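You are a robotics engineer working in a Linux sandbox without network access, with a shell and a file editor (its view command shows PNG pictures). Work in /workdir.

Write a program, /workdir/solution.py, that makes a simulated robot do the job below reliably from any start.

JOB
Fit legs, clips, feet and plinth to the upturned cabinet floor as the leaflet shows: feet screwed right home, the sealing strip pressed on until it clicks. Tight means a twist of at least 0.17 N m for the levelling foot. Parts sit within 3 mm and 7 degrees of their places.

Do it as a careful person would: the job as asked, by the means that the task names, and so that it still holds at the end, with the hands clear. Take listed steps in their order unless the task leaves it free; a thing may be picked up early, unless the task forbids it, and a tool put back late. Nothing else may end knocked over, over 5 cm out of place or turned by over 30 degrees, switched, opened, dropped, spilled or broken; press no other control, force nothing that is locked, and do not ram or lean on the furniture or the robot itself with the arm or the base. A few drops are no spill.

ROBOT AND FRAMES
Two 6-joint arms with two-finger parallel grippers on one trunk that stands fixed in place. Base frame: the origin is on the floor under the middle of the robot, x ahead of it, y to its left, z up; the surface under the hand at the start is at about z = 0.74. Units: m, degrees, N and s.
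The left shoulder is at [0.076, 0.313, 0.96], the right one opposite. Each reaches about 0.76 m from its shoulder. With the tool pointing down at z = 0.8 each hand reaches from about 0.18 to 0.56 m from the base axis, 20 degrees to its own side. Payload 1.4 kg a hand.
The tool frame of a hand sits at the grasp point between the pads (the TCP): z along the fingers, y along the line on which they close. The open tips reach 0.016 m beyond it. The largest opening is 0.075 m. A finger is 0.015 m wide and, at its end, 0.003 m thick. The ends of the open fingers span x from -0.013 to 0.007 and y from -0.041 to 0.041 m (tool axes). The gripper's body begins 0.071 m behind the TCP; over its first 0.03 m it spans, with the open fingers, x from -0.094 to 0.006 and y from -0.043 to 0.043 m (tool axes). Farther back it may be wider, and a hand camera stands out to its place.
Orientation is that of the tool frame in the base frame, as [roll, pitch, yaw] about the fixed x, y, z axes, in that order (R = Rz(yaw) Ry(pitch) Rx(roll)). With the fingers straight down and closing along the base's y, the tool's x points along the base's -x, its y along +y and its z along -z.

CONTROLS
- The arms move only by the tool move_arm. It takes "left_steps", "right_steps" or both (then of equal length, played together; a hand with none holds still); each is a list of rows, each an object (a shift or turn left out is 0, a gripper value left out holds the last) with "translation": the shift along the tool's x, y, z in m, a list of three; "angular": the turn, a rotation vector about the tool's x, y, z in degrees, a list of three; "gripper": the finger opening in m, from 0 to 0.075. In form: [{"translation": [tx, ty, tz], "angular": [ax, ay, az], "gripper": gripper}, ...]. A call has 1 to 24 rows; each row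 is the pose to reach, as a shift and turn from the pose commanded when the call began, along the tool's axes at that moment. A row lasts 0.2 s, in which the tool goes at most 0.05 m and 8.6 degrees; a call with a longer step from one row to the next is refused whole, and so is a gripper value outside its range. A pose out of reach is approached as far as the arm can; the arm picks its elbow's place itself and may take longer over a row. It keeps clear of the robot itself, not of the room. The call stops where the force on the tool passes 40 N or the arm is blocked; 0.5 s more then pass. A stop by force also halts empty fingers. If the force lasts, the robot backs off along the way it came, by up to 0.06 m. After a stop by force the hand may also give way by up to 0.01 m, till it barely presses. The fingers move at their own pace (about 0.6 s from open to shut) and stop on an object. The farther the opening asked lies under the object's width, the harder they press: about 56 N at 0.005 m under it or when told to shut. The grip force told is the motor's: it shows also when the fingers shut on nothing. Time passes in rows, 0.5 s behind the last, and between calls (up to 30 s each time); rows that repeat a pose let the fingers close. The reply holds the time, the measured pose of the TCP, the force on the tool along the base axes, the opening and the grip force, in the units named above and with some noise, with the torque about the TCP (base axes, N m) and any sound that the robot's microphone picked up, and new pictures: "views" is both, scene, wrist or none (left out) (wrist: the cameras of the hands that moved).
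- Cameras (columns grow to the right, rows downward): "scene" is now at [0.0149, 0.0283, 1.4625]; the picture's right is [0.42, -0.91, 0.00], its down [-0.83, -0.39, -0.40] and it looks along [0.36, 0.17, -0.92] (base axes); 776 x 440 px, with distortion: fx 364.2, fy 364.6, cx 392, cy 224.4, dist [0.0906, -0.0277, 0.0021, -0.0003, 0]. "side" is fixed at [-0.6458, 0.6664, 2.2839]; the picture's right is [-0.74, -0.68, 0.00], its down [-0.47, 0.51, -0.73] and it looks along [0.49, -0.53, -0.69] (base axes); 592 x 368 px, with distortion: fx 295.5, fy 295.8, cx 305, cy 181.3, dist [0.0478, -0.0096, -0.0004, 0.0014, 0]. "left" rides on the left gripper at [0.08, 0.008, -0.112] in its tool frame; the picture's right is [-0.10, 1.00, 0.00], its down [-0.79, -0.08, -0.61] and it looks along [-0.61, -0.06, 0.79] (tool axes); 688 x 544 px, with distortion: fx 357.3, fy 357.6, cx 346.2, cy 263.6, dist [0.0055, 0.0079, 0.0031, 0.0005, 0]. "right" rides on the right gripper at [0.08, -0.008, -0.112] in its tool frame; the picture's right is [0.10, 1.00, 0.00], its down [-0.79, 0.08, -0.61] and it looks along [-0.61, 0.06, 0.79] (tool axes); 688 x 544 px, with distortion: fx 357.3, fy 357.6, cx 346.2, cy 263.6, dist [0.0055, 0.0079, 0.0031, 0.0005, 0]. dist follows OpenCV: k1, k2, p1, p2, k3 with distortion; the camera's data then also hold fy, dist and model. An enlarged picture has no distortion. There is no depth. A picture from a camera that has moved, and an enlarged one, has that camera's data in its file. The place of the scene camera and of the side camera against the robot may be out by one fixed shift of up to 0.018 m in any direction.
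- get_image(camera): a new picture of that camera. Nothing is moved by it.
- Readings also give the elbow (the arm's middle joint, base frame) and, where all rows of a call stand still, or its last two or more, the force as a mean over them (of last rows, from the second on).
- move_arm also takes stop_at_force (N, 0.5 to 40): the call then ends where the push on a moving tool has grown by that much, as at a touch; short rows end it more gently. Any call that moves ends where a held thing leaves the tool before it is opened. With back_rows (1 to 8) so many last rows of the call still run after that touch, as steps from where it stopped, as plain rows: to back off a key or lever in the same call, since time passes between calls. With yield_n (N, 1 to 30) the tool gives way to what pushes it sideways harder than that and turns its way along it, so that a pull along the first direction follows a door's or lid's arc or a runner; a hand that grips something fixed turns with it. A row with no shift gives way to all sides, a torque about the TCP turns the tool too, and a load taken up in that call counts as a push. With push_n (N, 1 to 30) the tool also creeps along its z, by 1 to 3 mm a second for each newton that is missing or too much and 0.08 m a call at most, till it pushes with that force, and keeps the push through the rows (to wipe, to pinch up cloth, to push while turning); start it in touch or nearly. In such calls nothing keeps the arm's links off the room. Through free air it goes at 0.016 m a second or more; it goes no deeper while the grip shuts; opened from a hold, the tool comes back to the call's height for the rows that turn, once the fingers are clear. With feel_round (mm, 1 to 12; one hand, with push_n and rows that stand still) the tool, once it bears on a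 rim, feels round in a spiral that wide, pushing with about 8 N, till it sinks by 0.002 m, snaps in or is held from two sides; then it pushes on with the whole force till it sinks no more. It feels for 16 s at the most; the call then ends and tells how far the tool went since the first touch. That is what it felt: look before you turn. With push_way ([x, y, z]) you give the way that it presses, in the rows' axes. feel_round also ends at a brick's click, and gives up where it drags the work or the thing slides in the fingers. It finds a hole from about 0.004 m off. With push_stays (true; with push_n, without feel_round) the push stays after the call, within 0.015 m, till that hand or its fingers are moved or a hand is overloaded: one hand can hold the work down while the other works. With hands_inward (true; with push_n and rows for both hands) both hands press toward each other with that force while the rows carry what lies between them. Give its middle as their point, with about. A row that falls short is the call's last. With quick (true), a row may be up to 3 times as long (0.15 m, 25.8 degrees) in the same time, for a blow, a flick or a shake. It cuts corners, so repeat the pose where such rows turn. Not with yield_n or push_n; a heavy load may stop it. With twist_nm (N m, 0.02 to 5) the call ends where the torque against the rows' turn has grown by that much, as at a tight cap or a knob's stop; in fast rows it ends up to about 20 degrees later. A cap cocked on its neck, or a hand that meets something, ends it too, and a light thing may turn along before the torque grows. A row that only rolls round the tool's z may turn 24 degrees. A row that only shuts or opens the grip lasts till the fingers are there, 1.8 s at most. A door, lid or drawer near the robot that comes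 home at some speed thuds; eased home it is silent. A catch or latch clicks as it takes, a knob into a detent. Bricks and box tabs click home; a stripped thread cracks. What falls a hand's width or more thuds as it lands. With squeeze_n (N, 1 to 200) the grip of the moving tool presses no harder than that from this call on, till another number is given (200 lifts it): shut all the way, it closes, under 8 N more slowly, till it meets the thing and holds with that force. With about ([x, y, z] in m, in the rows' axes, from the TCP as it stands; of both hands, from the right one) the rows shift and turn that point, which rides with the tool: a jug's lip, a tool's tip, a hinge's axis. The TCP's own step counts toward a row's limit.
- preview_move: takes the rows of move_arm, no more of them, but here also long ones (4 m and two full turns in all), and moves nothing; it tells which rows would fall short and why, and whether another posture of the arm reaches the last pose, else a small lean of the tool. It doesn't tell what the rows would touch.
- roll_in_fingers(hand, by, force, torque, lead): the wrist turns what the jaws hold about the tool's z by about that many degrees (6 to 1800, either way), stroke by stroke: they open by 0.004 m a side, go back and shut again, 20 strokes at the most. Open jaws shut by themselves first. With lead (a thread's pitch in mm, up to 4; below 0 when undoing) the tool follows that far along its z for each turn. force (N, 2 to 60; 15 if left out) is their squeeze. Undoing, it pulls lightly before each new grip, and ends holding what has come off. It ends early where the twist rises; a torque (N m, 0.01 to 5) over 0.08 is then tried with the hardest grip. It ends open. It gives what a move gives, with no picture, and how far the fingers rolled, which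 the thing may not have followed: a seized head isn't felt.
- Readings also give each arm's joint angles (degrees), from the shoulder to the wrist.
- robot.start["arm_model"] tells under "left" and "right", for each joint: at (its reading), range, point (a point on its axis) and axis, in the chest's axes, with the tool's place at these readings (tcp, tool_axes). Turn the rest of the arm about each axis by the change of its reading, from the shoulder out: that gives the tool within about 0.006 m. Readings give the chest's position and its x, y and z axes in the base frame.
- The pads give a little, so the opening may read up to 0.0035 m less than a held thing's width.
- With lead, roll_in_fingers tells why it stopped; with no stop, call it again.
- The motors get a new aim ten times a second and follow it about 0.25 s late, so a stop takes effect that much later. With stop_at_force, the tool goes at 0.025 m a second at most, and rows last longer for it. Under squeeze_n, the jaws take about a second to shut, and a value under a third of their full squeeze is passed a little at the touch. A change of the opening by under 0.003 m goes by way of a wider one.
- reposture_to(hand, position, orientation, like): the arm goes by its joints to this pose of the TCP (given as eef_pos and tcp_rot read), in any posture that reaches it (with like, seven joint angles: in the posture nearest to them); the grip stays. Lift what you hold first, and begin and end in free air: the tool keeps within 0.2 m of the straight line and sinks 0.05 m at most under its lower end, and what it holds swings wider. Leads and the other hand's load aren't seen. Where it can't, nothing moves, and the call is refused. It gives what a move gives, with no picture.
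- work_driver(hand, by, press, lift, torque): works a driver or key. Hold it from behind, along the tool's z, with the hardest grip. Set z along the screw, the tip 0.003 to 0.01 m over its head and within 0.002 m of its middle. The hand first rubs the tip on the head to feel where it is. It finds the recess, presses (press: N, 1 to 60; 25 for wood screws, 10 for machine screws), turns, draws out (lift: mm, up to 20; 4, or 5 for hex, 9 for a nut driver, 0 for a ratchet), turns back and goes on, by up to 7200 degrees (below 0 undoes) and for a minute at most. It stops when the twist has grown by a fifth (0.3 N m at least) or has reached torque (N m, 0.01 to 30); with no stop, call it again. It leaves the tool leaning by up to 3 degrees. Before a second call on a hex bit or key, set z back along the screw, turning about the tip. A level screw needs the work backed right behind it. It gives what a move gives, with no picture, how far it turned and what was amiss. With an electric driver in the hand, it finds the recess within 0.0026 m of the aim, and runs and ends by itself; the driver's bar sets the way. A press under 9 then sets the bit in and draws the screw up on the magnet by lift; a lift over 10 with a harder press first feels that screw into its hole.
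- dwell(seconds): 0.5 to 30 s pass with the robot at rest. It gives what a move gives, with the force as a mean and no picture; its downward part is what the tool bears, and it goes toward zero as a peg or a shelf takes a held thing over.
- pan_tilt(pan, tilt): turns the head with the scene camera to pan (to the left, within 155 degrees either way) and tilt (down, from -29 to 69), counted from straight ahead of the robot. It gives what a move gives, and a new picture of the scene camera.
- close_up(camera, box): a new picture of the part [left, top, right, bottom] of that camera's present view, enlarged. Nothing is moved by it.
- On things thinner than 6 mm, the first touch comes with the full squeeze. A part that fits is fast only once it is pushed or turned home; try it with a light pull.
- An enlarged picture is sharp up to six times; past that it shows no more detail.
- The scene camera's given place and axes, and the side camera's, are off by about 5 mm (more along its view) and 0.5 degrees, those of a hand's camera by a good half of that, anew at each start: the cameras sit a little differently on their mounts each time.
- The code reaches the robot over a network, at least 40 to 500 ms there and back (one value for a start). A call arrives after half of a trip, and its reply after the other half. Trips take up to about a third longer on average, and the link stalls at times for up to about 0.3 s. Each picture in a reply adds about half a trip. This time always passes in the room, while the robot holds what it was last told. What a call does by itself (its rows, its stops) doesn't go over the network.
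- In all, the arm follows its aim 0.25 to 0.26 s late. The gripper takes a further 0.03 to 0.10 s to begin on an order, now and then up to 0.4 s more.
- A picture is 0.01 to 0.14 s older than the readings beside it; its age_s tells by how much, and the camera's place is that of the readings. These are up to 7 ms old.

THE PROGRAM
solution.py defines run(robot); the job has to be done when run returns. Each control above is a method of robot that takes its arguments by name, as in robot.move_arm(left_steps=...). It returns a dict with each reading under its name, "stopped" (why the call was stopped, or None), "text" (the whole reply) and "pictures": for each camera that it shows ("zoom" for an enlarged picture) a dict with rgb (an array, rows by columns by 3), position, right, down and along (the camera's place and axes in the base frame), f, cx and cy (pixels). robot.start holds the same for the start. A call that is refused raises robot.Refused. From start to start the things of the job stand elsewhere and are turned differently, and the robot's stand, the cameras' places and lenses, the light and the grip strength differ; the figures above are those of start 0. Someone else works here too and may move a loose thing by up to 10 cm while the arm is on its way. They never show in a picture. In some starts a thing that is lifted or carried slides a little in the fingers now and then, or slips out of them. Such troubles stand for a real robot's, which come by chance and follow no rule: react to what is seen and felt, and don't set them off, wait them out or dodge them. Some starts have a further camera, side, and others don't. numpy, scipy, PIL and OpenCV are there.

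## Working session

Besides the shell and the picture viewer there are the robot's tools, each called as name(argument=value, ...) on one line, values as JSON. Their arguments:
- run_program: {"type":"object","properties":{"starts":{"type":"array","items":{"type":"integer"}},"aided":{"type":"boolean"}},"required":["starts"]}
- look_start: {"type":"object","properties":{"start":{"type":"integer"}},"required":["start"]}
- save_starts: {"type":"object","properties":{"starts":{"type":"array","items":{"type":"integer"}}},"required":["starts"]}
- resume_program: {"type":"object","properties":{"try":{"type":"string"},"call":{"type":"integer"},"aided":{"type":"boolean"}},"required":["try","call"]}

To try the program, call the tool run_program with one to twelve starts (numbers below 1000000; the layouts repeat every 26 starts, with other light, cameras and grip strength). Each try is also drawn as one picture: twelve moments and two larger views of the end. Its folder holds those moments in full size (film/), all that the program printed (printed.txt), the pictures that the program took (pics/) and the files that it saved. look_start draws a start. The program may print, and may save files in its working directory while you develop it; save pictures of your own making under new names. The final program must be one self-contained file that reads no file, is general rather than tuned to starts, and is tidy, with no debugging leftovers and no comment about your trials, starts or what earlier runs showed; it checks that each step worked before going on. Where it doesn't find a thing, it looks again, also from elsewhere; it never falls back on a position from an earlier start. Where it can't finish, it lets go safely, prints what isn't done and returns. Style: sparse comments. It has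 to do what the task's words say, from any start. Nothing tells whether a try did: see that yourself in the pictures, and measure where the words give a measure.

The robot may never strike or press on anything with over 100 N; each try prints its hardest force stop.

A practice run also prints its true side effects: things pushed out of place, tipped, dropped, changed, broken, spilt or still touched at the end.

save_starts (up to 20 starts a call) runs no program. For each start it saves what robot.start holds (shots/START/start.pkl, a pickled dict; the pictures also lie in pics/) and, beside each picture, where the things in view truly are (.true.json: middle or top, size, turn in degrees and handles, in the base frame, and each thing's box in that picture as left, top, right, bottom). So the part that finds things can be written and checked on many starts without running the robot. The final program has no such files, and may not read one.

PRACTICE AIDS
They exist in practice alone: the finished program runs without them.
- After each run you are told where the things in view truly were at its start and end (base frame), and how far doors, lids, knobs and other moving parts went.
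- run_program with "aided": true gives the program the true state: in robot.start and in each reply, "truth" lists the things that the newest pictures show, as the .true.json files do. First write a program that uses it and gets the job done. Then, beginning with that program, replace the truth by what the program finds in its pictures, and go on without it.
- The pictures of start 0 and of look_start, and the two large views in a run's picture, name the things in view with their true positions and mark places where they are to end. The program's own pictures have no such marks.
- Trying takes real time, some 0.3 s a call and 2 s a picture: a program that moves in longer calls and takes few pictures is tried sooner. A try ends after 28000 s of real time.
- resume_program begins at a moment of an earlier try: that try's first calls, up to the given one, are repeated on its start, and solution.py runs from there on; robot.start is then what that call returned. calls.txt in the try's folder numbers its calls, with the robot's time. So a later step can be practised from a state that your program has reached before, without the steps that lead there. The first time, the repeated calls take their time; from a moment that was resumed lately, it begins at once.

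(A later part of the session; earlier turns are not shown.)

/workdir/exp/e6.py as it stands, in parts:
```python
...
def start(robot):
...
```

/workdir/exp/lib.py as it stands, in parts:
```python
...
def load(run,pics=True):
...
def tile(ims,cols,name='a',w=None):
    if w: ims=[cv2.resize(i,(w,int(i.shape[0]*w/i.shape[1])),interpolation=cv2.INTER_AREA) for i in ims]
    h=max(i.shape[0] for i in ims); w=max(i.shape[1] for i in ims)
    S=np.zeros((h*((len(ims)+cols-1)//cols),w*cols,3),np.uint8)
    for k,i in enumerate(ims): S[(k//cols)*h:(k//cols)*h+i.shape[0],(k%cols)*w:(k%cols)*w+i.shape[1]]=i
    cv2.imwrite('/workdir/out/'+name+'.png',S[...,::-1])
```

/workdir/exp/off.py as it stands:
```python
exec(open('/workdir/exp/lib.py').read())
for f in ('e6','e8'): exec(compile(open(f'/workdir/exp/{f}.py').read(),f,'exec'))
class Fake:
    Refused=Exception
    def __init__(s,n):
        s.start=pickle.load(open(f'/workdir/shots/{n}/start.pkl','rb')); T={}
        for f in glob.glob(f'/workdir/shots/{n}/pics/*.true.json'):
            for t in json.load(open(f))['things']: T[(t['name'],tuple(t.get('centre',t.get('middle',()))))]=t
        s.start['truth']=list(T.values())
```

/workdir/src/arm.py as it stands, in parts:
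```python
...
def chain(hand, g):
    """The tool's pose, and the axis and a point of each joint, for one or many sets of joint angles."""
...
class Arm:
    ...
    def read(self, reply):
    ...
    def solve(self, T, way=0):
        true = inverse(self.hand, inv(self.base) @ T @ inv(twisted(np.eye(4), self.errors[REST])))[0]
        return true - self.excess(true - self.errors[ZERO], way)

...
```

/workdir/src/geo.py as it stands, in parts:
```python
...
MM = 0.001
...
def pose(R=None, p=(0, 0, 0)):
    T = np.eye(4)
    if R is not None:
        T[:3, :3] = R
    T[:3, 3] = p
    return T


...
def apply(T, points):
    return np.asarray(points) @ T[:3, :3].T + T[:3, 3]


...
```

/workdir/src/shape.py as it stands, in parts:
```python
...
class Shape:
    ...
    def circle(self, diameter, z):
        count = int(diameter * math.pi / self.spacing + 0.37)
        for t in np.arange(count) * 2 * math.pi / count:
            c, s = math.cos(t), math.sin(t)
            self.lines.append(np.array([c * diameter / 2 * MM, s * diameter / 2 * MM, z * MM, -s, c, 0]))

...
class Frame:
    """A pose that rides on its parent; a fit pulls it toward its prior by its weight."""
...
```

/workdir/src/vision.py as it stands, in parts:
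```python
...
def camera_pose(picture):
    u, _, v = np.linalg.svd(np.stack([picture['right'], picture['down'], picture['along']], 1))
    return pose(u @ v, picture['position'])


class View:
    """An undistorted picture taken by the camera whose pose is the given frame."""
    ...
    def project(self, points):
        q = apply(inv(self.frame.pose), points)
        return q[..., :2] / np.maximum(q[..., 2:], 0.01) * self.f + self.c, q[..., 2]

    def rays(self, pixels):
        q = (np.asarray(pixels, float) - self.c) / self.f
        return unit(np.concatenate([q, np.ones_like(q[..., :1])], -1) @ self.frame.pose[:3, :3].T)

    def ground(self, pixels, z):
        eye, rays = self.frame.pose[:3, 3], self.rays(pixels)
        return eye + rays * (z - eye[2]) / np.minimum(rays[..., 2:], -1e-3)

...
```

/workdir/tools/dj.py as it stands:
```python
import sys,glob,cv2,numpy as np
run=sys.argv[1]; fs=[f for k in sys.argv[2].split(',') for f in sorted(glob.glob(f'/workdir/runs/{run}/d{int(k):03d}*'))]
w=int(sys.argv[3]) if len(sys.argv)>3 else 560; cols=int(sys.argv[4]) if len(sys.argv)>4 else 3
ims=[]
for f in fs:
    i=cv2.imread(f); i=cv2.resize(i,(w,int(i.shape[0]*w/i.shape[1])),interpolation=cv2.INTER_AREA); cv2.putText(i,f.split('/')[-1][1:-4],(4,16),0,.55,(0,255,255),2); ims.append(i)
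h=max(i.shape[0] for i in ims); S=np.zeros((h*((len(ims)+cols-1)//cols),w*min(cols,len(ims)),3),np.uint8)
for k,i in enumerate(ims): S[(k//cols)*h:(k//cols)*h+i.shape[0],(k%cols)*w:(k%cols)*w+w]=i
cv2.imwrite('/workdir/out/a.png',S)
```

run_program(starts=[21,6,25,7], aided=true)

```text
start 21: the program ran to its end; ended at 122 s after 64 calls; force stops 0; side effects: none; picture: runs/013_start21/film.png
truly, at the start (base frame, m): cabinet floor middle [0.501, 0.16, 0.759], turned -87.0 degrees; cabinet leg middle [0.683, 0.415, 0.787], turned 140.0 degrees; plinth clip middle [0.382, 0.385, 0.762], turned 97.0 degrees; cabinet leg middle [0.676, -0.1, 0.787], turned -73.0 degrees; plinth clip middle [0.44, -0.086, 0.762], turned -80.0 degrees; cabinet leg middle [0.565, 0.459, 0.799], turned -38.0 degrees; cabinet leg middle [0.562, -0.061, 0.783], turned 140.0 degrees; plinth middle [0.454, 0.555, 0.802], turned -175.0 degrees; levelling foot middle [0.414, 0.614, 0.755], turned -109.0 degrees; levelling foot middle [0.518, -0.166, 0.767], turned 136.0 degrees; levelling foot middle [0.41, 0.49, 0.767], turned 169.0 degrees; levelling foot middle [0.465, -0.326, 0.755], turned 149.0 degrees; sealing strip middle [0.522, -0.261, 0.759], turned -180.0 degrees; parts board middle [0.475, -0.15, 0.755], turned -90.0 degrees; parts board middle [0.461, 0.473, 0.756], turned -85.0 degrees
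truly, at the end (base frame, m): cabinet floor middle [0.501, 0.16, 0.759], turned -87.0 degrees; cabinet leg middle [0.427, 0.051, 0.808], turned 92.0 degrees; plinth clip middle [0.382, 0.385, 0.762], turned 97.0 degrees; cabinet leg middle [0.676, -0.1, 0.787], turned -73.0 degrees; plinth clip middle [0.412, 0.26, 0.792], turned -87.0 degrees; cabinet leg middle [0.417, 0.26, 0.808], turned -87.0 degrees; cabinet leg middle [0.562, -0.061, 0.783], turned 140.0 degrees; plinth middle [0.454, 0.555, 0.802], turned -175.0 degrees; levelling foot middle [0.414, 0.614, 0.755], turned -109.0 degrees; levelling foot middle [0.518, -0.166, 0.767], turned 136.0 degrees; levelling foot middle [0.41, 0.49, 0.767], turned 169.0 degrees; levelling foot middle [0.465, -0.326, 0.755], turned 149.0 degrees; sealing strip middle [0.522, -0.261, 0.759], turned -180.0 degrees; parts board middle [0.461, 0.473, 0.756], turned -85.0 degrees; leaflet middle [0.779, 0.16, 0.873], turned -90.0 degrees; parts board middle [0.475, -0.15, 0.755], turned -90.0 degrees

start 6: the program ran to its end; ended at 47 s after 25 calls; force stops 0; side effects: none; picture: runs/013_start6/film.png
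truly, at the start (base frame, m): cabinet floor middle [0.446, 0.241, 0.759], turned -89.0 degrees; cabinet leg middle [0.602, 0.477, 0.787], turned 179.0 degrees; plinth clip middle [0.304, 0.522, 0.762], turned -48.0 degrees; cabinet leg middle [0.503, -0.033, 0.8], turned -107.0 degrees; plinth clip middle [0.289, -0.085, 0.762], turned -174.0 degrees; cabinet leg middle [0.396, 0.447, 0.799], turned 44.0 degrees; cabinet leg middle [0.442, -0.005, 0.801], turned -87.0 degrees; plinth middle [0.47, 0.746, 0.754], turned 173.0 degrees; levelling foot middle [0.518, 0.582, 0.767], turned 120.0 degrees; levelling foot middle [0.405, -0.071, 0.767], turned -2.0 degrees; levelling foot middle [0.398, 0.536, 0.767], turned -128.0 degrees; levelling foot middle [0.377, 0.021, 0.767], turned 21.0 degrees; sealing strip middle [0.413, -0.209, 0.759], turned -175.0 degrees; parts board middle [0.427, -0.091, 0.755], turned -87.0 degrees; parts board middle [0.426, 0.542, 0.756], turned -91.0 degrees
truly, at the end (base frame, m): cabinet floor middle [0.446, 0.241, 0.759], turned -89.0 degrees; cabinet leg middle [0.602, 0.477, 0.787], turned 179.0 degrees; plinth clip middle [0.304, 0.522, 0.762], turned -48.0 degrees; cabinet leg middle [0.503, -0.033, 0.8], turned -107.0 degrees; plinth clip middle [0.289, -0.085, 0.762], turned -174.0 degrees; cabinet leg middle [0.396, 0.447, 0.799], turned 44.0 degrees; cabinet leg middle [0.442, -0.005, 0.801], turned -87.0 degrees; plinth middle [0.472, 0.763, 0.754], turned 172.0 degrees; levelling foot middle [0.518, 0.582, 0.767], turned 120.0 degrees; levelling foot middle [0.405, -0.071, 0.767], turned -2.0 degrees; levelling foot middle [0.398, 0.536, 0.767], turned -128.0 degrees; levelling foot middle [0.377, 0.021, 0.767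], turned 21.0 degrees; sealing strip middle [0.413, -0.209, 0.759], turned -175.0 degrees; parts board middle [0.426, 0.542, 0.756], turned -91.0 degrees; parts board middle [0.427, -0.091, 0.755], turned -87.0 degrees

start 25: the program ran to its end; ended at 63 s after 32 calls; force stops 0; side effects: none; picture: runs/013_start25/film.png
truly, at the start (base frame, m): cabinet floor middle [0.509, 0.255, 0.759], turned -92.0 degrees; cabinet leg middle [0.66, 0.41, 0.765], turned -163.0 degrees; plinth clip middle [0.337, 0.495, 0.762], turned 16.0 degrees; cabinet leg middle [0.578, 0.038, 0.801], turned -91.0 degrees; plinth clip middle [0.267, 0.044, 0.75], turned 90.0 degrees; cabinet leg middle [0.4, 0.426, 0.759], turned -77.0 degrees; cabinet leg middle [0.391, 0.013, 0.799], turned -104.0 degrees; plinth middle [0.492, 0.774, 0.754], turned 1.0 degrees; levelling foot middle [0.626, 0.546, 0.767], turned -85.0 degrees; levelling foot middle [0.625, -0.097, 0.767], turned -42.0 degrees; levelling foot middle [0.362, 0.608, 0.767], turned -3.0 degrees; levelling foot middle [0.523, -0.207, 0.755], turned -32.0 degrees; sealing strip middle [0.415, -0.112, 0.759], turned 176.0 degrees; parts board middle [0.462, -0.046, 0.755], turned -91.0 degrees; parts board middle [0.485, 0.574, 0.756], turned -89.0 degrees
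truly, at the end (base frame, m): cabinet floor middle [0.509, 0.255, 0.759], turned -92.0 degrees; cabinet leg middle [0.66, 0.41, 0.765], turned -163.0 degrees; plinth clip middle [0.337, 0.495, 0.762], turned 16.0 degrees; cabinet leg middle [0.578, 0.038, 0.801], turned -91.0 degrees; plinth clip middle [0.267, 0.044, 0.75], turned 90.0 degrees; cabinet leg middle [0.4, 0.426, 0.759], turned -77.0 degrees; cabinet leg middle [0.391, 0.013, 0.799], turned -104.0 degrees; plinth middle [0.493, 0.803, 0.754], turned -4.0 degrees; levelling foot middle [0.626, 0.546, 0.767], turned -85.0 degrees; levelling foot middle [0.625, -0.097, 0.767], turned -42.0 degrees; levelling foot middle [0.362, 0.608, 0.767], turned -3.0 degrees; levelling foot middle [0.523, -0.207, 0.755], turned -32.0 degrees; sealing strip middle [0.415, -0.112, 0.759], turned 176.0 degrees; parts board middle [0.462, -0.046, 0.755], turned -91.0 degrees

start 7: the program ran to its end; ended at 34 s after 10 calls; force stops 0; side effects: none; picture: runs/013_start7/film.png
truly, at the start (base frame, m): cabinet floor middle [0.346, 0.151, 0.759], turned -88.0 degrees; cabinet leg middle [0.433, 0.431, 0.768], turned 12.0 degrees; plinth clip middle [0.211, 0.364, 0.762], turned 131.0 degrees; cabinet leg middle [0.447, -0.127, 0.799], turned 162.0 degrees; plinth clip middle [0.28, -0.195, 0.762], turned -40.0 degrees; cabinet leg middle [0.283, 0.347, 0.799], turned 97.0 degrees; cabinet leg middle [0.308, -0.064, 0.799], turned 1.0 degrees; plinth middle [0.325, 0.552, 0.802], turned 180.0 degrees; levelling foot middle [0.563, 0.422, 0.755], turned 133.0 degrees; levelling foot middle [0.521, -0.121, 0.755], turned -76.0 degrees; levelling foot middle [0.316, 0.457, 0.767], turned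 -94.0 degrees; levelling foot middle [0.389, -0.311, 0.761], turned 75.0 degrees; sealing strip middle [0.343, -0.255, 0.759], turned 2.0 degrees; parts board middle [0.325, 0.47, 0.756], turned -90.0 degrees; parts board middle [0.34, -0.17, 0.755], turned -88.0 degrees
truly, at the end (base frame, m): cabinet floor middle [0.346, 0.151, 0.759], turned -88.0 degrees; cabinet leg middle [0.433, 0.431, 0.768], turned 12.0 degrees; plinth clip middle [0.211, 0.364, 0.762], turned 131.0 degrees; cabinet leg middle [0.447, -0.127, 0.799], turned 162.0 degrees; plinth clip middle [0.28, -0.195, 0.762], turned -40.0 degrees; cabinet leg middle [0.283, 0.347, 0.799], turned 97.0 degrees; cabinet leg middle [0.308, -0.064, 0.799], turned 1.0 degrees; plinth middle [0.325, 0.552, 0.802], turned 180.0 degrees; levelling foot middle [0.563, 0.422, 0.755], turned 133.0 degrees; levelling foot middle [0.521, -0.121, 0.755], turned -76.0 degrees; levelling foot middle [0.316, 0.457, 0.767], turned -94.0 degrees; levelling foot middle [0.389, -0.311, 0.761], turned 75.0 degrees; sealing strip middle [0.343, -0.255, 0.759], turned 2.0 degrees; parts board middle [0.325, 0.47, 0.756], turned -90.0 degrees; parts board middle [0.34, -0.17, 0.755], turned -88.0 degrees; leaflet middle [0.629, 0.16, 0.873], turned -90.0 degrees
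```

```bash
cd /workdir; tail -n 4 runs/013_start21/out.txt runs/013_start7/out.txt | cut -c1-200; for s in 6 25; do awk '/^scoop/{f=1} f' runs/013_start$s/out.txt | cut -c1-170 | head -24; done; python3 tools/dj.py 013_start6 5,6,7,8 460 4; cp out/a.png out/b.png;  python3 tools/dj.py 013_start25 5,6,7,8 460 4; python3 -c "
import cv2,numpy as np
cv2.imwrite('out/a.png',np.vstack([cv2.imread('out/b.png'),cv2.imread('out/a.png')]))"
```

```text
==> runs/013_start21/out.txt <==
  File "solution.py", line 1204, in fetch
    (c, h, i, k), p = min(opts, key=lambda o: o[0][0]); arm = b.arms[h]
    ^^^^^^^^^^^^
ValueError: not enough values to unpack (expected 4, got 1)

==> runs/013_start7/out.txt <==
  File "solution.py", line 1337, in run
    p = [p for p in b.parts if p.t['tilt'] > 170][0]; orient(p, rx(180), spreads(2, 3)); c, h, i, k = b.choose(p, [p.pose]); arm = b.arms[h]
                                                                                         ^^^^^^^^^^
ValueError: not enough values to unpack (expected 4, got 1)
scoop (np.float64(10.257275921875925), 1, 0, 50, 0)
 look pre sup 1.00 14 cam [ 0.12 -0.18  0.07 -0.16 -0.98 -0.29] floor [0. 0. 0.]
   part sup 0.98 54 [-0.12  0.59 -0.09 -0.33 10.55 -0.79] sd [0.33 0.25 0.43 1.86 0.52 0.52]
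   settle [-0.8  -1.76 -4.81]
   settle [-2.31 -2.19 -3.56]
   settle [-3.23 -3.31 -3.15]
   settle [-3.72 -3.13 -2.85]
 touch 2 [-0.3  0.5  7. ] [ -1.67  -0.46  -0.26  -3.51  -9.96 -17.19]
 in [-2.9 -1.5  0.8] [ 0.43  0.48  0.7   1.78 -6.94  0.31]
 look in sup 1.00 9 cam [-0.02  0.    0.   -0.59  0.47 -0.04] floor [0. 0. 0.]
   part sup 0.97 36 [-0.04 -0.07  0.09 -0.35 -0.07 -0.21] sd [0.3  0.18 0.25 1.4  0.29 0.39]
 shut 0.0 39.5 [ 0.  -1.1  1.9]
 look shut sup 1.00 11 cam [-0.03 -0.02  0.04 -0.09 -0.04 -0.05] floor [0. 0. 0.]
  truth [('cabinet floor', array([-0., -0., 19.]), -89.0, 0)]
 lift 15 0.0 39.7 [ 0.4 -0.2 -0.7] [ 0.05 -0.01  0.05] []
 lift 30 0.0 39.0 [ 0.3 -0.2 -0.8] [0.03 0.   0.05] []
 lift 45 0.0 39.5 [-0.5 -0.3 -1.4] [ 0.   -0.02  0.03] []
 lift 60 0.0 39.8 [-0.2  0.7 -1.1] [ 0.01 -0.01  0.04] []
 lift 90 0.0 39.4 [ 0.  -0.1 -0.9] [0.02 0.   0.03] []
 look held sup 1.00 25 cam [-0.03 -0.02  0.02  0.05  0.13 -0.01] floor [0. 0. 0.]
   part sup 0.53 17 [ 0.05  0.05  0.51 -0.16 -0.58  0.06] sd [1.49 3.79 0.24 7.17 2.62 3.85]
 grasp [-0.05  0.05  0.51  0.   -0.67  0.05]
[{'name': 'cabinet floor', 'centre': [0.446, 0.241, 0.759], 'size': [0.3, 0.27, 0.038], 'yaw': -89.0, 'tilt': 0, 'foot_top_z': [0.74, 0.778]}, {'name': 'cabinet leg', 'ce
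scoop (np.float64(11.024854961132002), -1, -30, 45, 0)
 look pre sup 0.92 12 cam [-0.24  0.03 -0.02 -2.07  2.48  1.11] floor [0. 0. 0.]
   part sup 0.81 54 [ 0.01  0.4  -0.87  3.01 -1.96 -0.02] sd [0.37 0.26 0.35 2.25 1.08 0.77]
   settle [-0.88 -0.94 -3.73]
   settle [-1.49 -2.1  -2.68]
   settle [-1.06 -2.23 -1.54]
   settle [-1.65 -1.72 -1.33]
 touch 2 [1.6 0.7 5. ] [ -1.94  -0.15  -0.03  -1.93 -10.03 -18.47]
 in [-2.4 -1.9  1.4] [ 0.17  0.33  0.68 -0.15 -4.29 -1.39]
 look in sup 1.00 7 cam [ 0.07 -0.04  0.01 -1.24  0.16 -0.36] floor [0. 0. 0.]
   part sup 0.70 33 [ 0.06 -0.14  0.15  0.72  0.03  0.25] sd [0.32 0.28 0.29 1.95 0.84 0.64]
 shut 0.0 43.0 [ 0.8 -0.6 -0.3]
 look shut sup 1.00 10 cam [-0.02 -0.03  0.06  0.03  0.08 -0.04] floor [0. 0. 0.]
  truth [('cabinet floor', array([-0., -0., 19.]), -92.0, 0)]
 lift 15 0.0 43.4 [-0.8  0.  -0.6] [ 0.03 -0.01  0.02] []
 lift 30 0.0 43.3 [-0.7  0.3 -1.3] [ 0.05 -0.03  0.03] []
 lift 45 0.0 43.1 [ 0.1 -0.3 -1.8] [ 0.05 -0.03  0.01] []
 lift 60 0.0 42.8 [-0.1  0.9 -0.6] [ 0.04 -0.01 -0.01] []
 lift 90 0.0 43.1 [-0.3 -0.2 -0.1] [ 0.04 -0.02  0.03] []
 look held sup 0.95 22 cam [ 0.04 -0.15 -0.01 -0.52 -0.29 -0.38] floor [0. 0. 0.]
   part sup 0.12 26 [-0.14 -1.4   2.87 -0.31 -0.56 -1.43] sd [1.44 3.18 0.61 3.   1.01 4.42]
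 grasp [-0.14 -1.4  -2.87 -0.07 -2.05  2.14]
[{'name': 'cabinet floor', 'centre': [0.509, 0.255, 0.759], 'size': [0.3, 0.27, 0.038], 'yaw': -92.0, 'tilt': 0, 'foot_top_z': [0.74, 0.778]}, {'name': 'cabinet leg', 'ce
handover (np.float64(5.734909194661669), np.int64(303), np.int64(29), np.float64(0.06))
```

View /workdir/out/a.png

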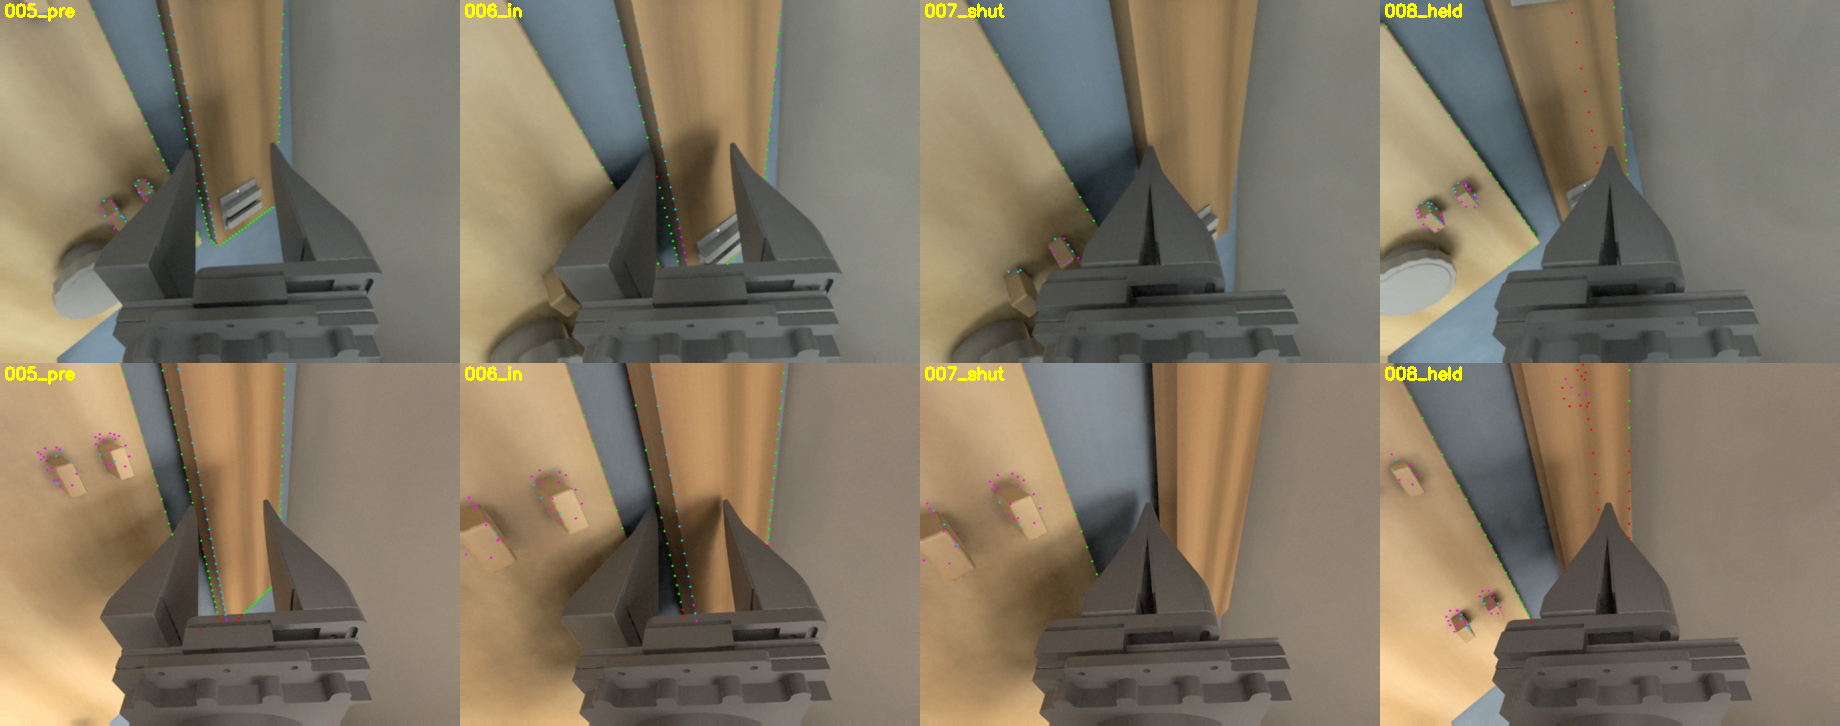

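```bash
cd /workdir && cat > exp/t2.py <<'EOF'
exec(open('/workdir/exp/off.py').read())
ims=[]
for n in range(26):
    st=pickle.load(open(f'/workdir/shots/{n}/start.pkl','rb')); p=st['pictures']['scene']
    print(n,st['head pan, tilt'],np.round(p['position'],3),list(st['pictures']),np.round(st['left_eef_pos'],2),np.round(st['right_eef_pos'],2)) if n<8 else 0
    if 'side' in st['pictures'] and len(ims)<4: ims.append(cv2.resize(st['pictures']['side']['rgb'],None,fx=1.5,fy=1.5,interpolation=cv2.INTER_CUBIC)); print('side',n)
tile(ims,2)
EOF
python3 exp/t2.py; cat exp/e2.py | head -30
```

```text
0 [24.9, 66.7] [0.01 0.03 1.46] ['scene', 'right', 'left', 'side'] [0.24 0.48 1.  ] [ 0.27 -0.06  0.96]
side 0
1 [13.9, 61.0] [0.03 0.02 1.47] ['scene', 'right', 'left', 'side'] [0.27 0.45 0.96] [ 0.35 -0.19  0.96]
side 1
2 [27.9, 64.3] [0.02 0.03 1.47] ['scene', 'right', 'left', 'side'] [0.23 0.5  1.  ] [ 0.27 -0.06  0.96]
side 2
3 [20.8, 64.1] [0.02 0.03 1.47] ['scene', 'right', 'left', 'side'] [0.28 0.44 0.96] [ 0.34 -0.2   0.96]
side 3
4 [17.3, 62.8] [0.02 0.02 1.47] ['scene', 'right', 'left', 'side'] [0.28 0.43 0.96] [ 0.35 -0.18  0.96]
5 [20.9, 62.0] [0.02 0.03 1.47] ['scene', 'right', 'left', 'side'] [0.26 0.46 0.96] [ 0.26 -0.09  1.01]
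6 [19.2, 63.8] [0.02 0.02 1.47] ['scene', 'right', 'left', 'side'] [0.25 0.47 0.96] [ 0.32 -0.09  0.96]
7 [21.9, 66.7] [0.02 0.03 1.46] ['scene', 'right', 'left', 'side'] [0.28 0.44 0.96] [ 0.33 -0.22  0.96]
def run(robot):
    b = Bot(robot)
    th = list(b.things)
    F = [t for t in th if t['name'] == 'cabinet floor'][0]
    rng = np.random.default_rng(int(F['centre'][0] * 1000))
    for hand in ('left', 'right'):
        other = 'right' if hand == 'left' else 'left'
        b.go(other, down([0.3, -0.36, 1.0], -10) if other == 'right' else down([0.15, 0.6, 1.0], 70))
        if hand == 'left':
            b.note(robot.get_image(camera='scene'), 'scene'); p = b.log[-1]['pictures']['scene']
        n = 0
        while n < (26 if hand == 'left' else 16):
            tg = np.array(F['centre']) + rng.normal(0, 0.02, 3) * [1, 1, 0]
            T = look_pose(tg, rng.uniform(0.26, 0.42), rng.uniform(-120, 120), rng.uniform(-35, 25), rng.uniform(-20,20), up=rng.uniform(10, 20))
            if ik(hand, T)[1] < 4 or lowest(T) < 0.88 or T[0, 3] > F['centre'][0] + 0.07: continue
            if min(ik(hand, blend(b.cmd[hand], T, s))[1] for s in np.linspace(0, 1, 12)) < 1: continue
            if apply(T,[.1,0,-.1])[0] < 0.2 or abs(T[1,3]-0.15) > 0.42: continue
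            r = b.go(hand, T, views='wrist', tag='cal_' + hand, hold=2)
            n += 1
        if hand == 'right':
            c = proj(p, F['centre']); w = 130
    b.go('right', down([0.3, -0.36, 1.0], -10))
    b.zoom('scene', [c[0] - w, c[1] - w * .57, c[0] + w, c[1] + w * .57], 'floor')
    b.save()
```

View /workdir/out/a.png

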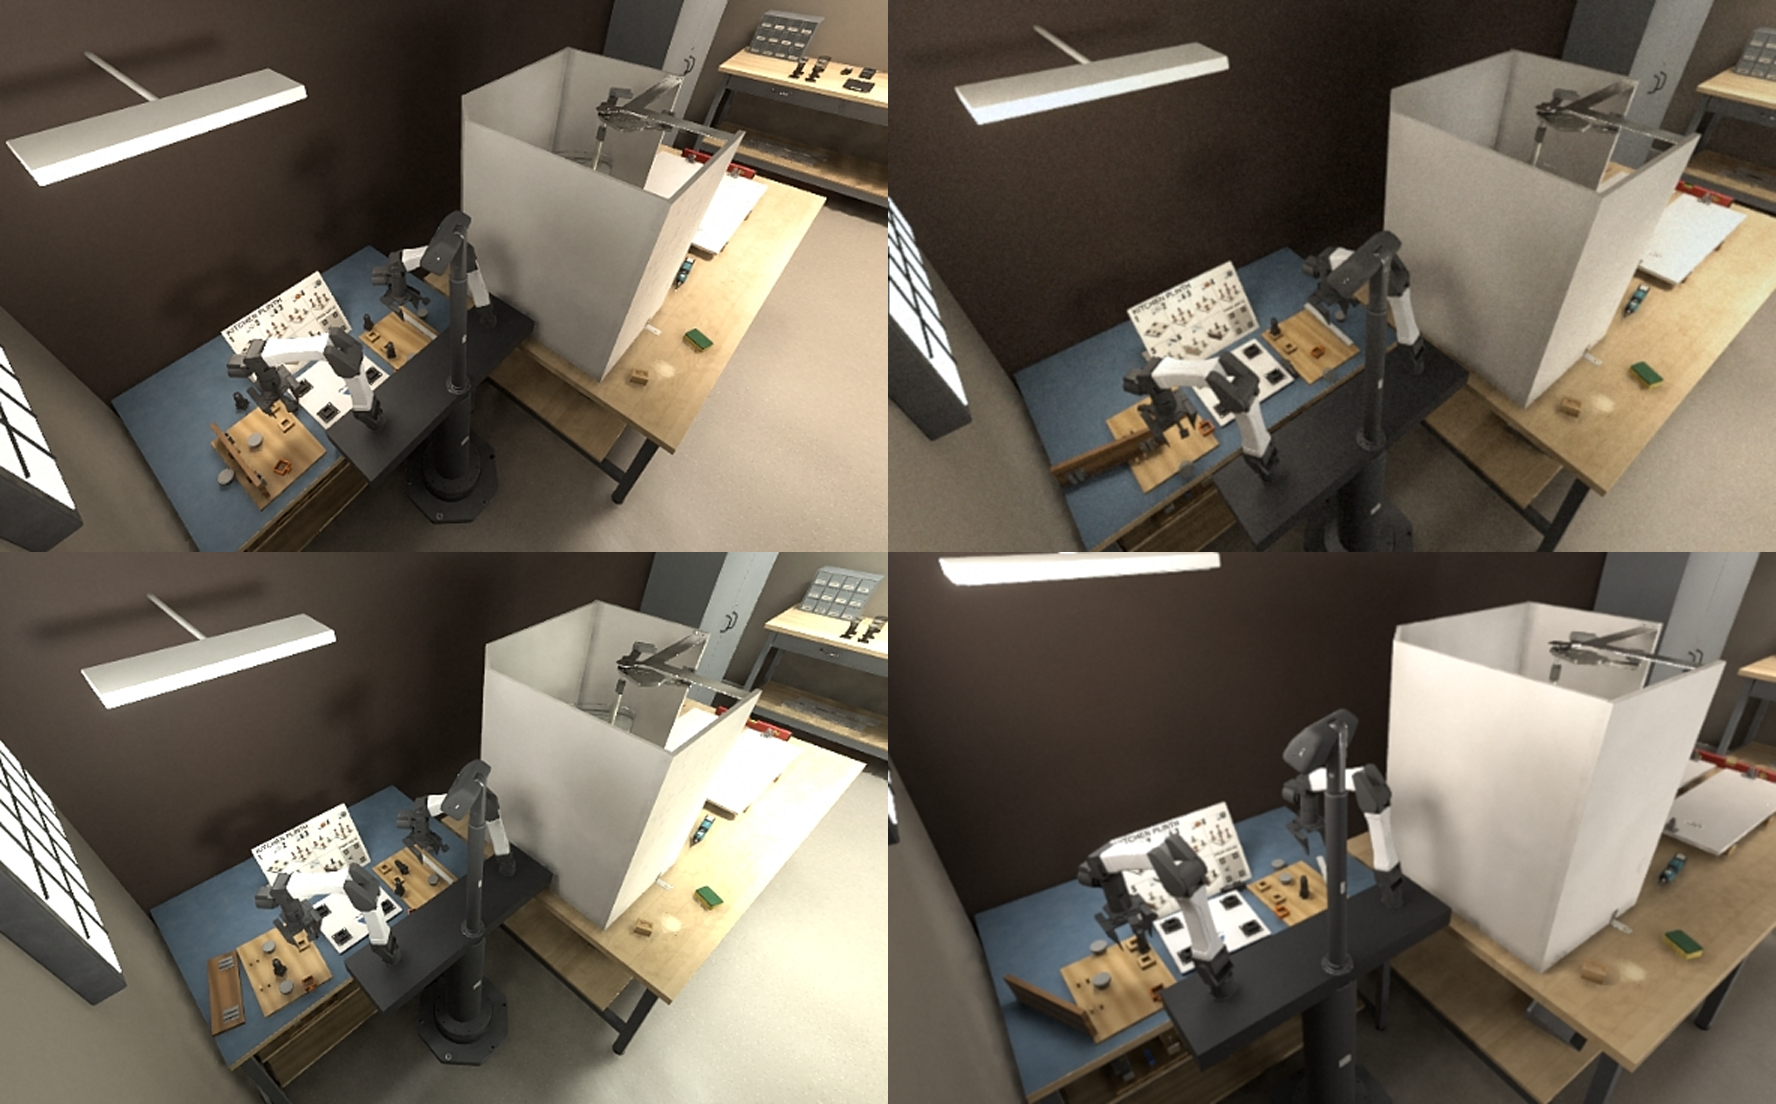

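```bash
cd /workdir && cat > exp/t3.py <<'EOF'
exec(open('/workdir/exp/off.py').read())
def V(n,c):
    p=pickle.load(open(f'/workdir/shots/{n}/start.pkl','rb'))['pictures'][c]; return View(p,Frame(camera_pose(p)))
def tri(obs):
    A=np.zeros((3,3)); b=np.zeros(3)
    for v,px in obs:
        d=v.rays(np.array(px,float)); M=np.eye(3)-np.outer(d,d); A+=M; b+=M@v.frame.pose[:3,3]
    x=np.linalg.solve(A,b); return x*1e3,[np.round(v.project(x)[0]-px,1).tolist() for v,px in obs]
def box(v,im,x,y,z,s,col=(255,0,0),T=np.eye(4)):
    c=apply(T,np.array(list(itertools.product(x,y,z)))*MM)
    for i,j in itertools.combinations(range(8),2):
        if i^j in (1,2,4):
            p=(v.project(np.linspace(c[i],c[j],30))[0]+.5)*s-.5
            for q in p: cv2.circle(im,(int(round(q[0])),int(round(q[1]))),1,col,-1)
def big(v,s,g=.6): return cv2.resize((255*(v.rgb/255.)**g).astype(np.uint8),None,fx=s,fy=s,interpolation=cv2.INTER_CUBIC)
if __name__=='__main__':
    P=eval(sys.argv[1]); ims=[]
    for n,c,s,crop in ((3,'side',3,(400,0,1500,1104)),(11,'scene',1.6,None)):
        v=V(n,c); im=big(v,s); box(v,im,*P,s); ims.append(im if crop is None else im[500:1104,300:1300])
    tile(ims,1)
EOF
python3 exp/t3.py "(-120,120),(-430,430),(850,893)"
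```

```text
(no output)
```

View /workdir/out/a.png

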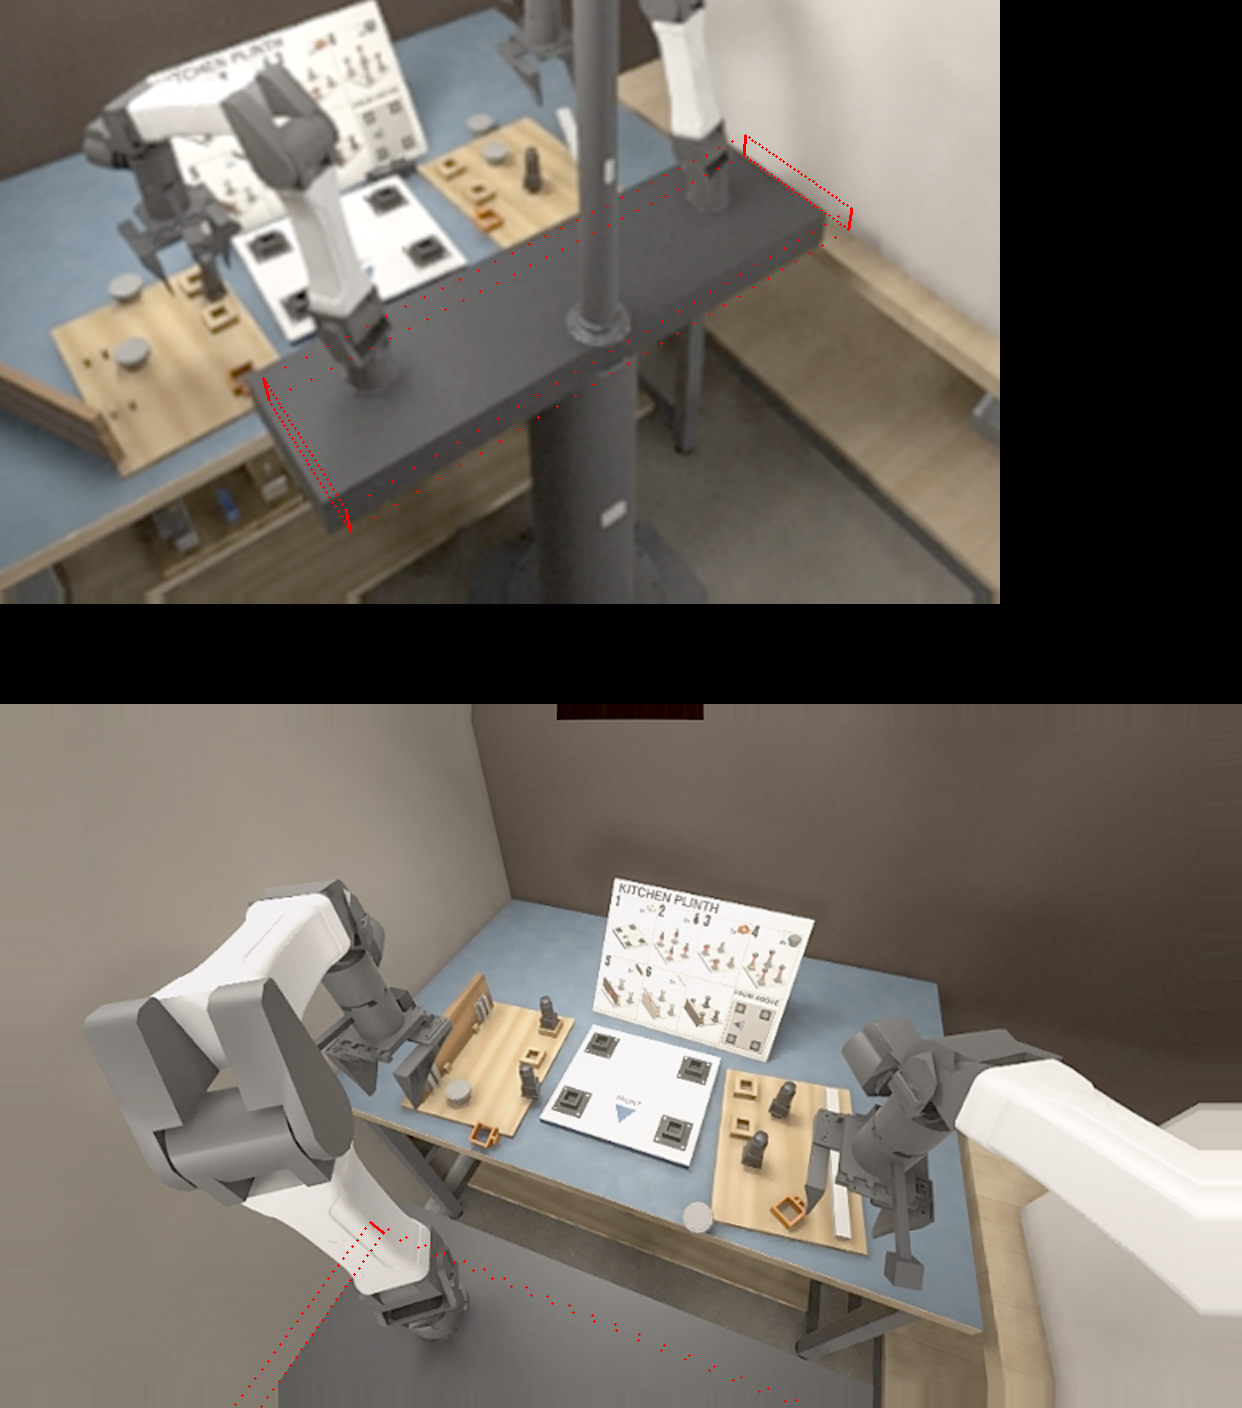

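```bash
cd /workdir && cat > exp/t4.py <<'EOF'
exec(open('/workdir/exp/t3.py').read().split("if __name__")[0])
from scipy.optimize import least_squares
s,c=V(3,'side'),V(11,'scene')
px=(np.array([(247,378),(325,503),(825,213),(735,148),(330,535),(822,243)])+[300,500]+.5)/3-.5; e=(np.array([(460,1225-704),(875,1358-704)])+.5)/1.6-.5
def r(q):
    xf,xr,y,z,zb,dx,dy=q; P=np.array([(xf,y,z),(xr,y,z),(xr,-y,z),(xf,-y,z),(xr,y,zb),(xr,-y,zb)])
    return np.r_[(s.project(P+[dx,dy,0])[0]-px).ravel(),(c.ground(e,z)[:,0]-xf)*300,dx/.01,dy/.01,(xf+xr)/.005]
o=least_squares(r,[.14,-.14,.42,.89,.85,0,0]); print(o.x*1e3,o.fun)
# table corners, s11 (floor .545,.21), leaflet (.819,.17,-93)
g=lambda p,z=.74: c.ground((np.array(p,float)-[0,704]+.5)/1.6-.5,z)*1e3
print('table',g((512,899)),g((936,984)),g((982,1330)),g((360,1106)),g((430,985)),'floor',g((595,1025),.758),g((720,1055),.758),g((690,1163),.758),g((541,1120),.758))
print('leaflet',g((594,1012),.742),g((766,1059),.742),g((616,879),1.005),g((814,920),1.005))
EOF
python3 exp/t4.py; python3 - <<'EOF'
import json,glob
for n in (11,3,6):
    for f in glob.glob(f'/workdir/shots/{n}/pics/000_scene.true.json'):
        print([t for t in json.load(open(f))['things'] if t['name'] not in ('cabinet leg','plinth clip','levelling foot','parts board','plinth','sealing strip')])
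EOF
```

```text
[ 147.16 -106.94  409.57  922.83  871.14  -24.65   42.12] [-1.58 -2.97  1.21  2.3   2.14  0.22 -5.68 -4.75  1.64  0.98  1.95 -1.19  1.39 10.16 -2.47  4.21  8.04]
table [1139.22  819.17  740.  ] [1144.4  -429.68  740.  ] [ 316.94 -425.22  740.  ] [326.75 715.5  740.  ] [694.   810.68 740.  ] floor [688.66 342.96 758.  ] [696.39  49.16 758.  ] [422.47  46.2  758.  ] [412.96 343.1  758.  ]
leaflet [743.31 369.14 742.  ] [733.97 -49.41 742.  ] [ 898.48  364.81 1005.  ] [ 879.94  -57.47 1005.  ]
[{'name': 'cabinet floor', 'centre': [0.545, 0.21, 0.759], 'size': [0.3, 0.27, 0.038], 'yaw': -90.0, 'tilt': 0, 'foot_top_z': [0.74, 0.778], 'box': [337, 200, 451, 292]}]
[{'name': 'cabinet floor', 'centre': [0.411, 0.178, 0.759], 'size': [0.3, 0.27, 0.038], 'yaw': -93.0, 'tilt': 0, 'foot_top_z': [0.74, 0.778], 'box': [324, 153, 449, 259]}]
[{'name': 'cabinet floor', 'centre': [0.446, 0.241, 0.759], 'size': [0.3, 0.27, 0.038], 'yaw': -89.0, 'tilt': 0, 'foot_top_z': [0.74, 0.778], 'box': [291, 129, 433, 244]}]
```

```bash
cd /workdir && cat > exp/t5.py <<'EOF'
exec(open('/workdir/exp/lib.py').read())
for e in load('004_start5'):
    for c,p in e['pictures'].items():
        if c=='zoom': print(p['rgb'].shape,{k:np.round(v,1).tolist() for k,v in p.items() if k in('f','fy','cx','cy')},e.get('kw'),e.get('text','')[:200])
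for g in ((0,-45,60,85,0,0),(0,-50,75,85,0,0)): print(chain('left',np.radians(g))[0][:3].round(2),chain('left',np.radians(g))[2].round(2).tolist())
EOF
python3 exp/t5.py
```

```text
(443, 776, 3) {'f': 1002.9, 'cx': 399.4, 'cy': 302.7} None 3.01 times; it has an f, cx and cy of its own
(443, 776, 3) {'f': 2018.8, 'cx': 869.5, 'cy': 902.7} None 6.06 times; it has an f, cx and cy of its own
(443, 776, 3) {'f': 2005.7, 'cx': 1101.5, 'cy': 427.1} None 6.02 times; it has an f, cx and cy of its own
(443, 776, 3) {'f': 2003.6, 'cx': -156.7, 'cy': 468.7} None 6.01 times; it has an f, cx and cy of its own
(443, 776, 3) {'f': 2003.6, 'cx': -62.7, 'cy': 20.9} None 6.01 times; it has an f, cx and cy of its own
(443, 776, 3) {'f': 2003.6, 'cx': 761.9, 'cy': 540.4} None 6.01 times; it has an f, cx and cy of its own
(443, 776, 3) {'f': 1999.2, 'cx': -97.3, 'cy': 277.4} None 6.00 times; it has an f, cx and cy of its own
(443, 776, 3) {'f': 1014.4, 'cx': 949.8, 'cy': 446.7} None 3.04 times; it has an f, cx and cy of its own
(443, 776, 3) {'f': 1982.2, 'cx': 890.5, 'cy': 731.7} None 5.95 times; it has an f, cx and cy of its own
(443, 776, 3) {'f': 2005.7, 'cx': -378.5, 'cy': 420.8} None 6.02 times; it has an f, cx and cy of its own
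(443, 776, 3) {'f': 2014.5, 'cx': 1347.4, 'cy': 230.1} None 6.04 times; it has an f, cx and cy of its own
(443, 776, 3) {'f': 2003.6, 'cx': -325.8, 'cy': 229.7} None 6.01 times; it has an f, cx and cy of its own
(443, 776, 3) {'f': 1006.2, 'cx': -88.6, 'cy': 127.6} None 3.02 times; it has an f, cx and cy of its own
[[-0.17  0.    0.98  0.13]
 [ 0.    1.    0.    0.3 ]
 [-0.98  0.   -0.17  1.31]] [[0.06, 0.3, 0.96], [0.08, 0.3, 0.96], [-0.11, 0.3, 1.15], [-0.1, 0.3, 1.4], [-0.03, 0.3, 1.39], [-0.03, 0.3, 1.39]]
[[-0.34  0.    0.94  0.14]
 [ 0.    1.    0.    0.3 ]
 [-0.94  0.   -0.34  1.25]] [[0.06, 0.3, 0.96], [0.08, 0.3, 0.96], [-0.12, 0.3, 1.13], [-0.07, 0.3, 1.38], [-0.0, 0.3, 1.35], [-0.0, 0.3, 1.35]]
```

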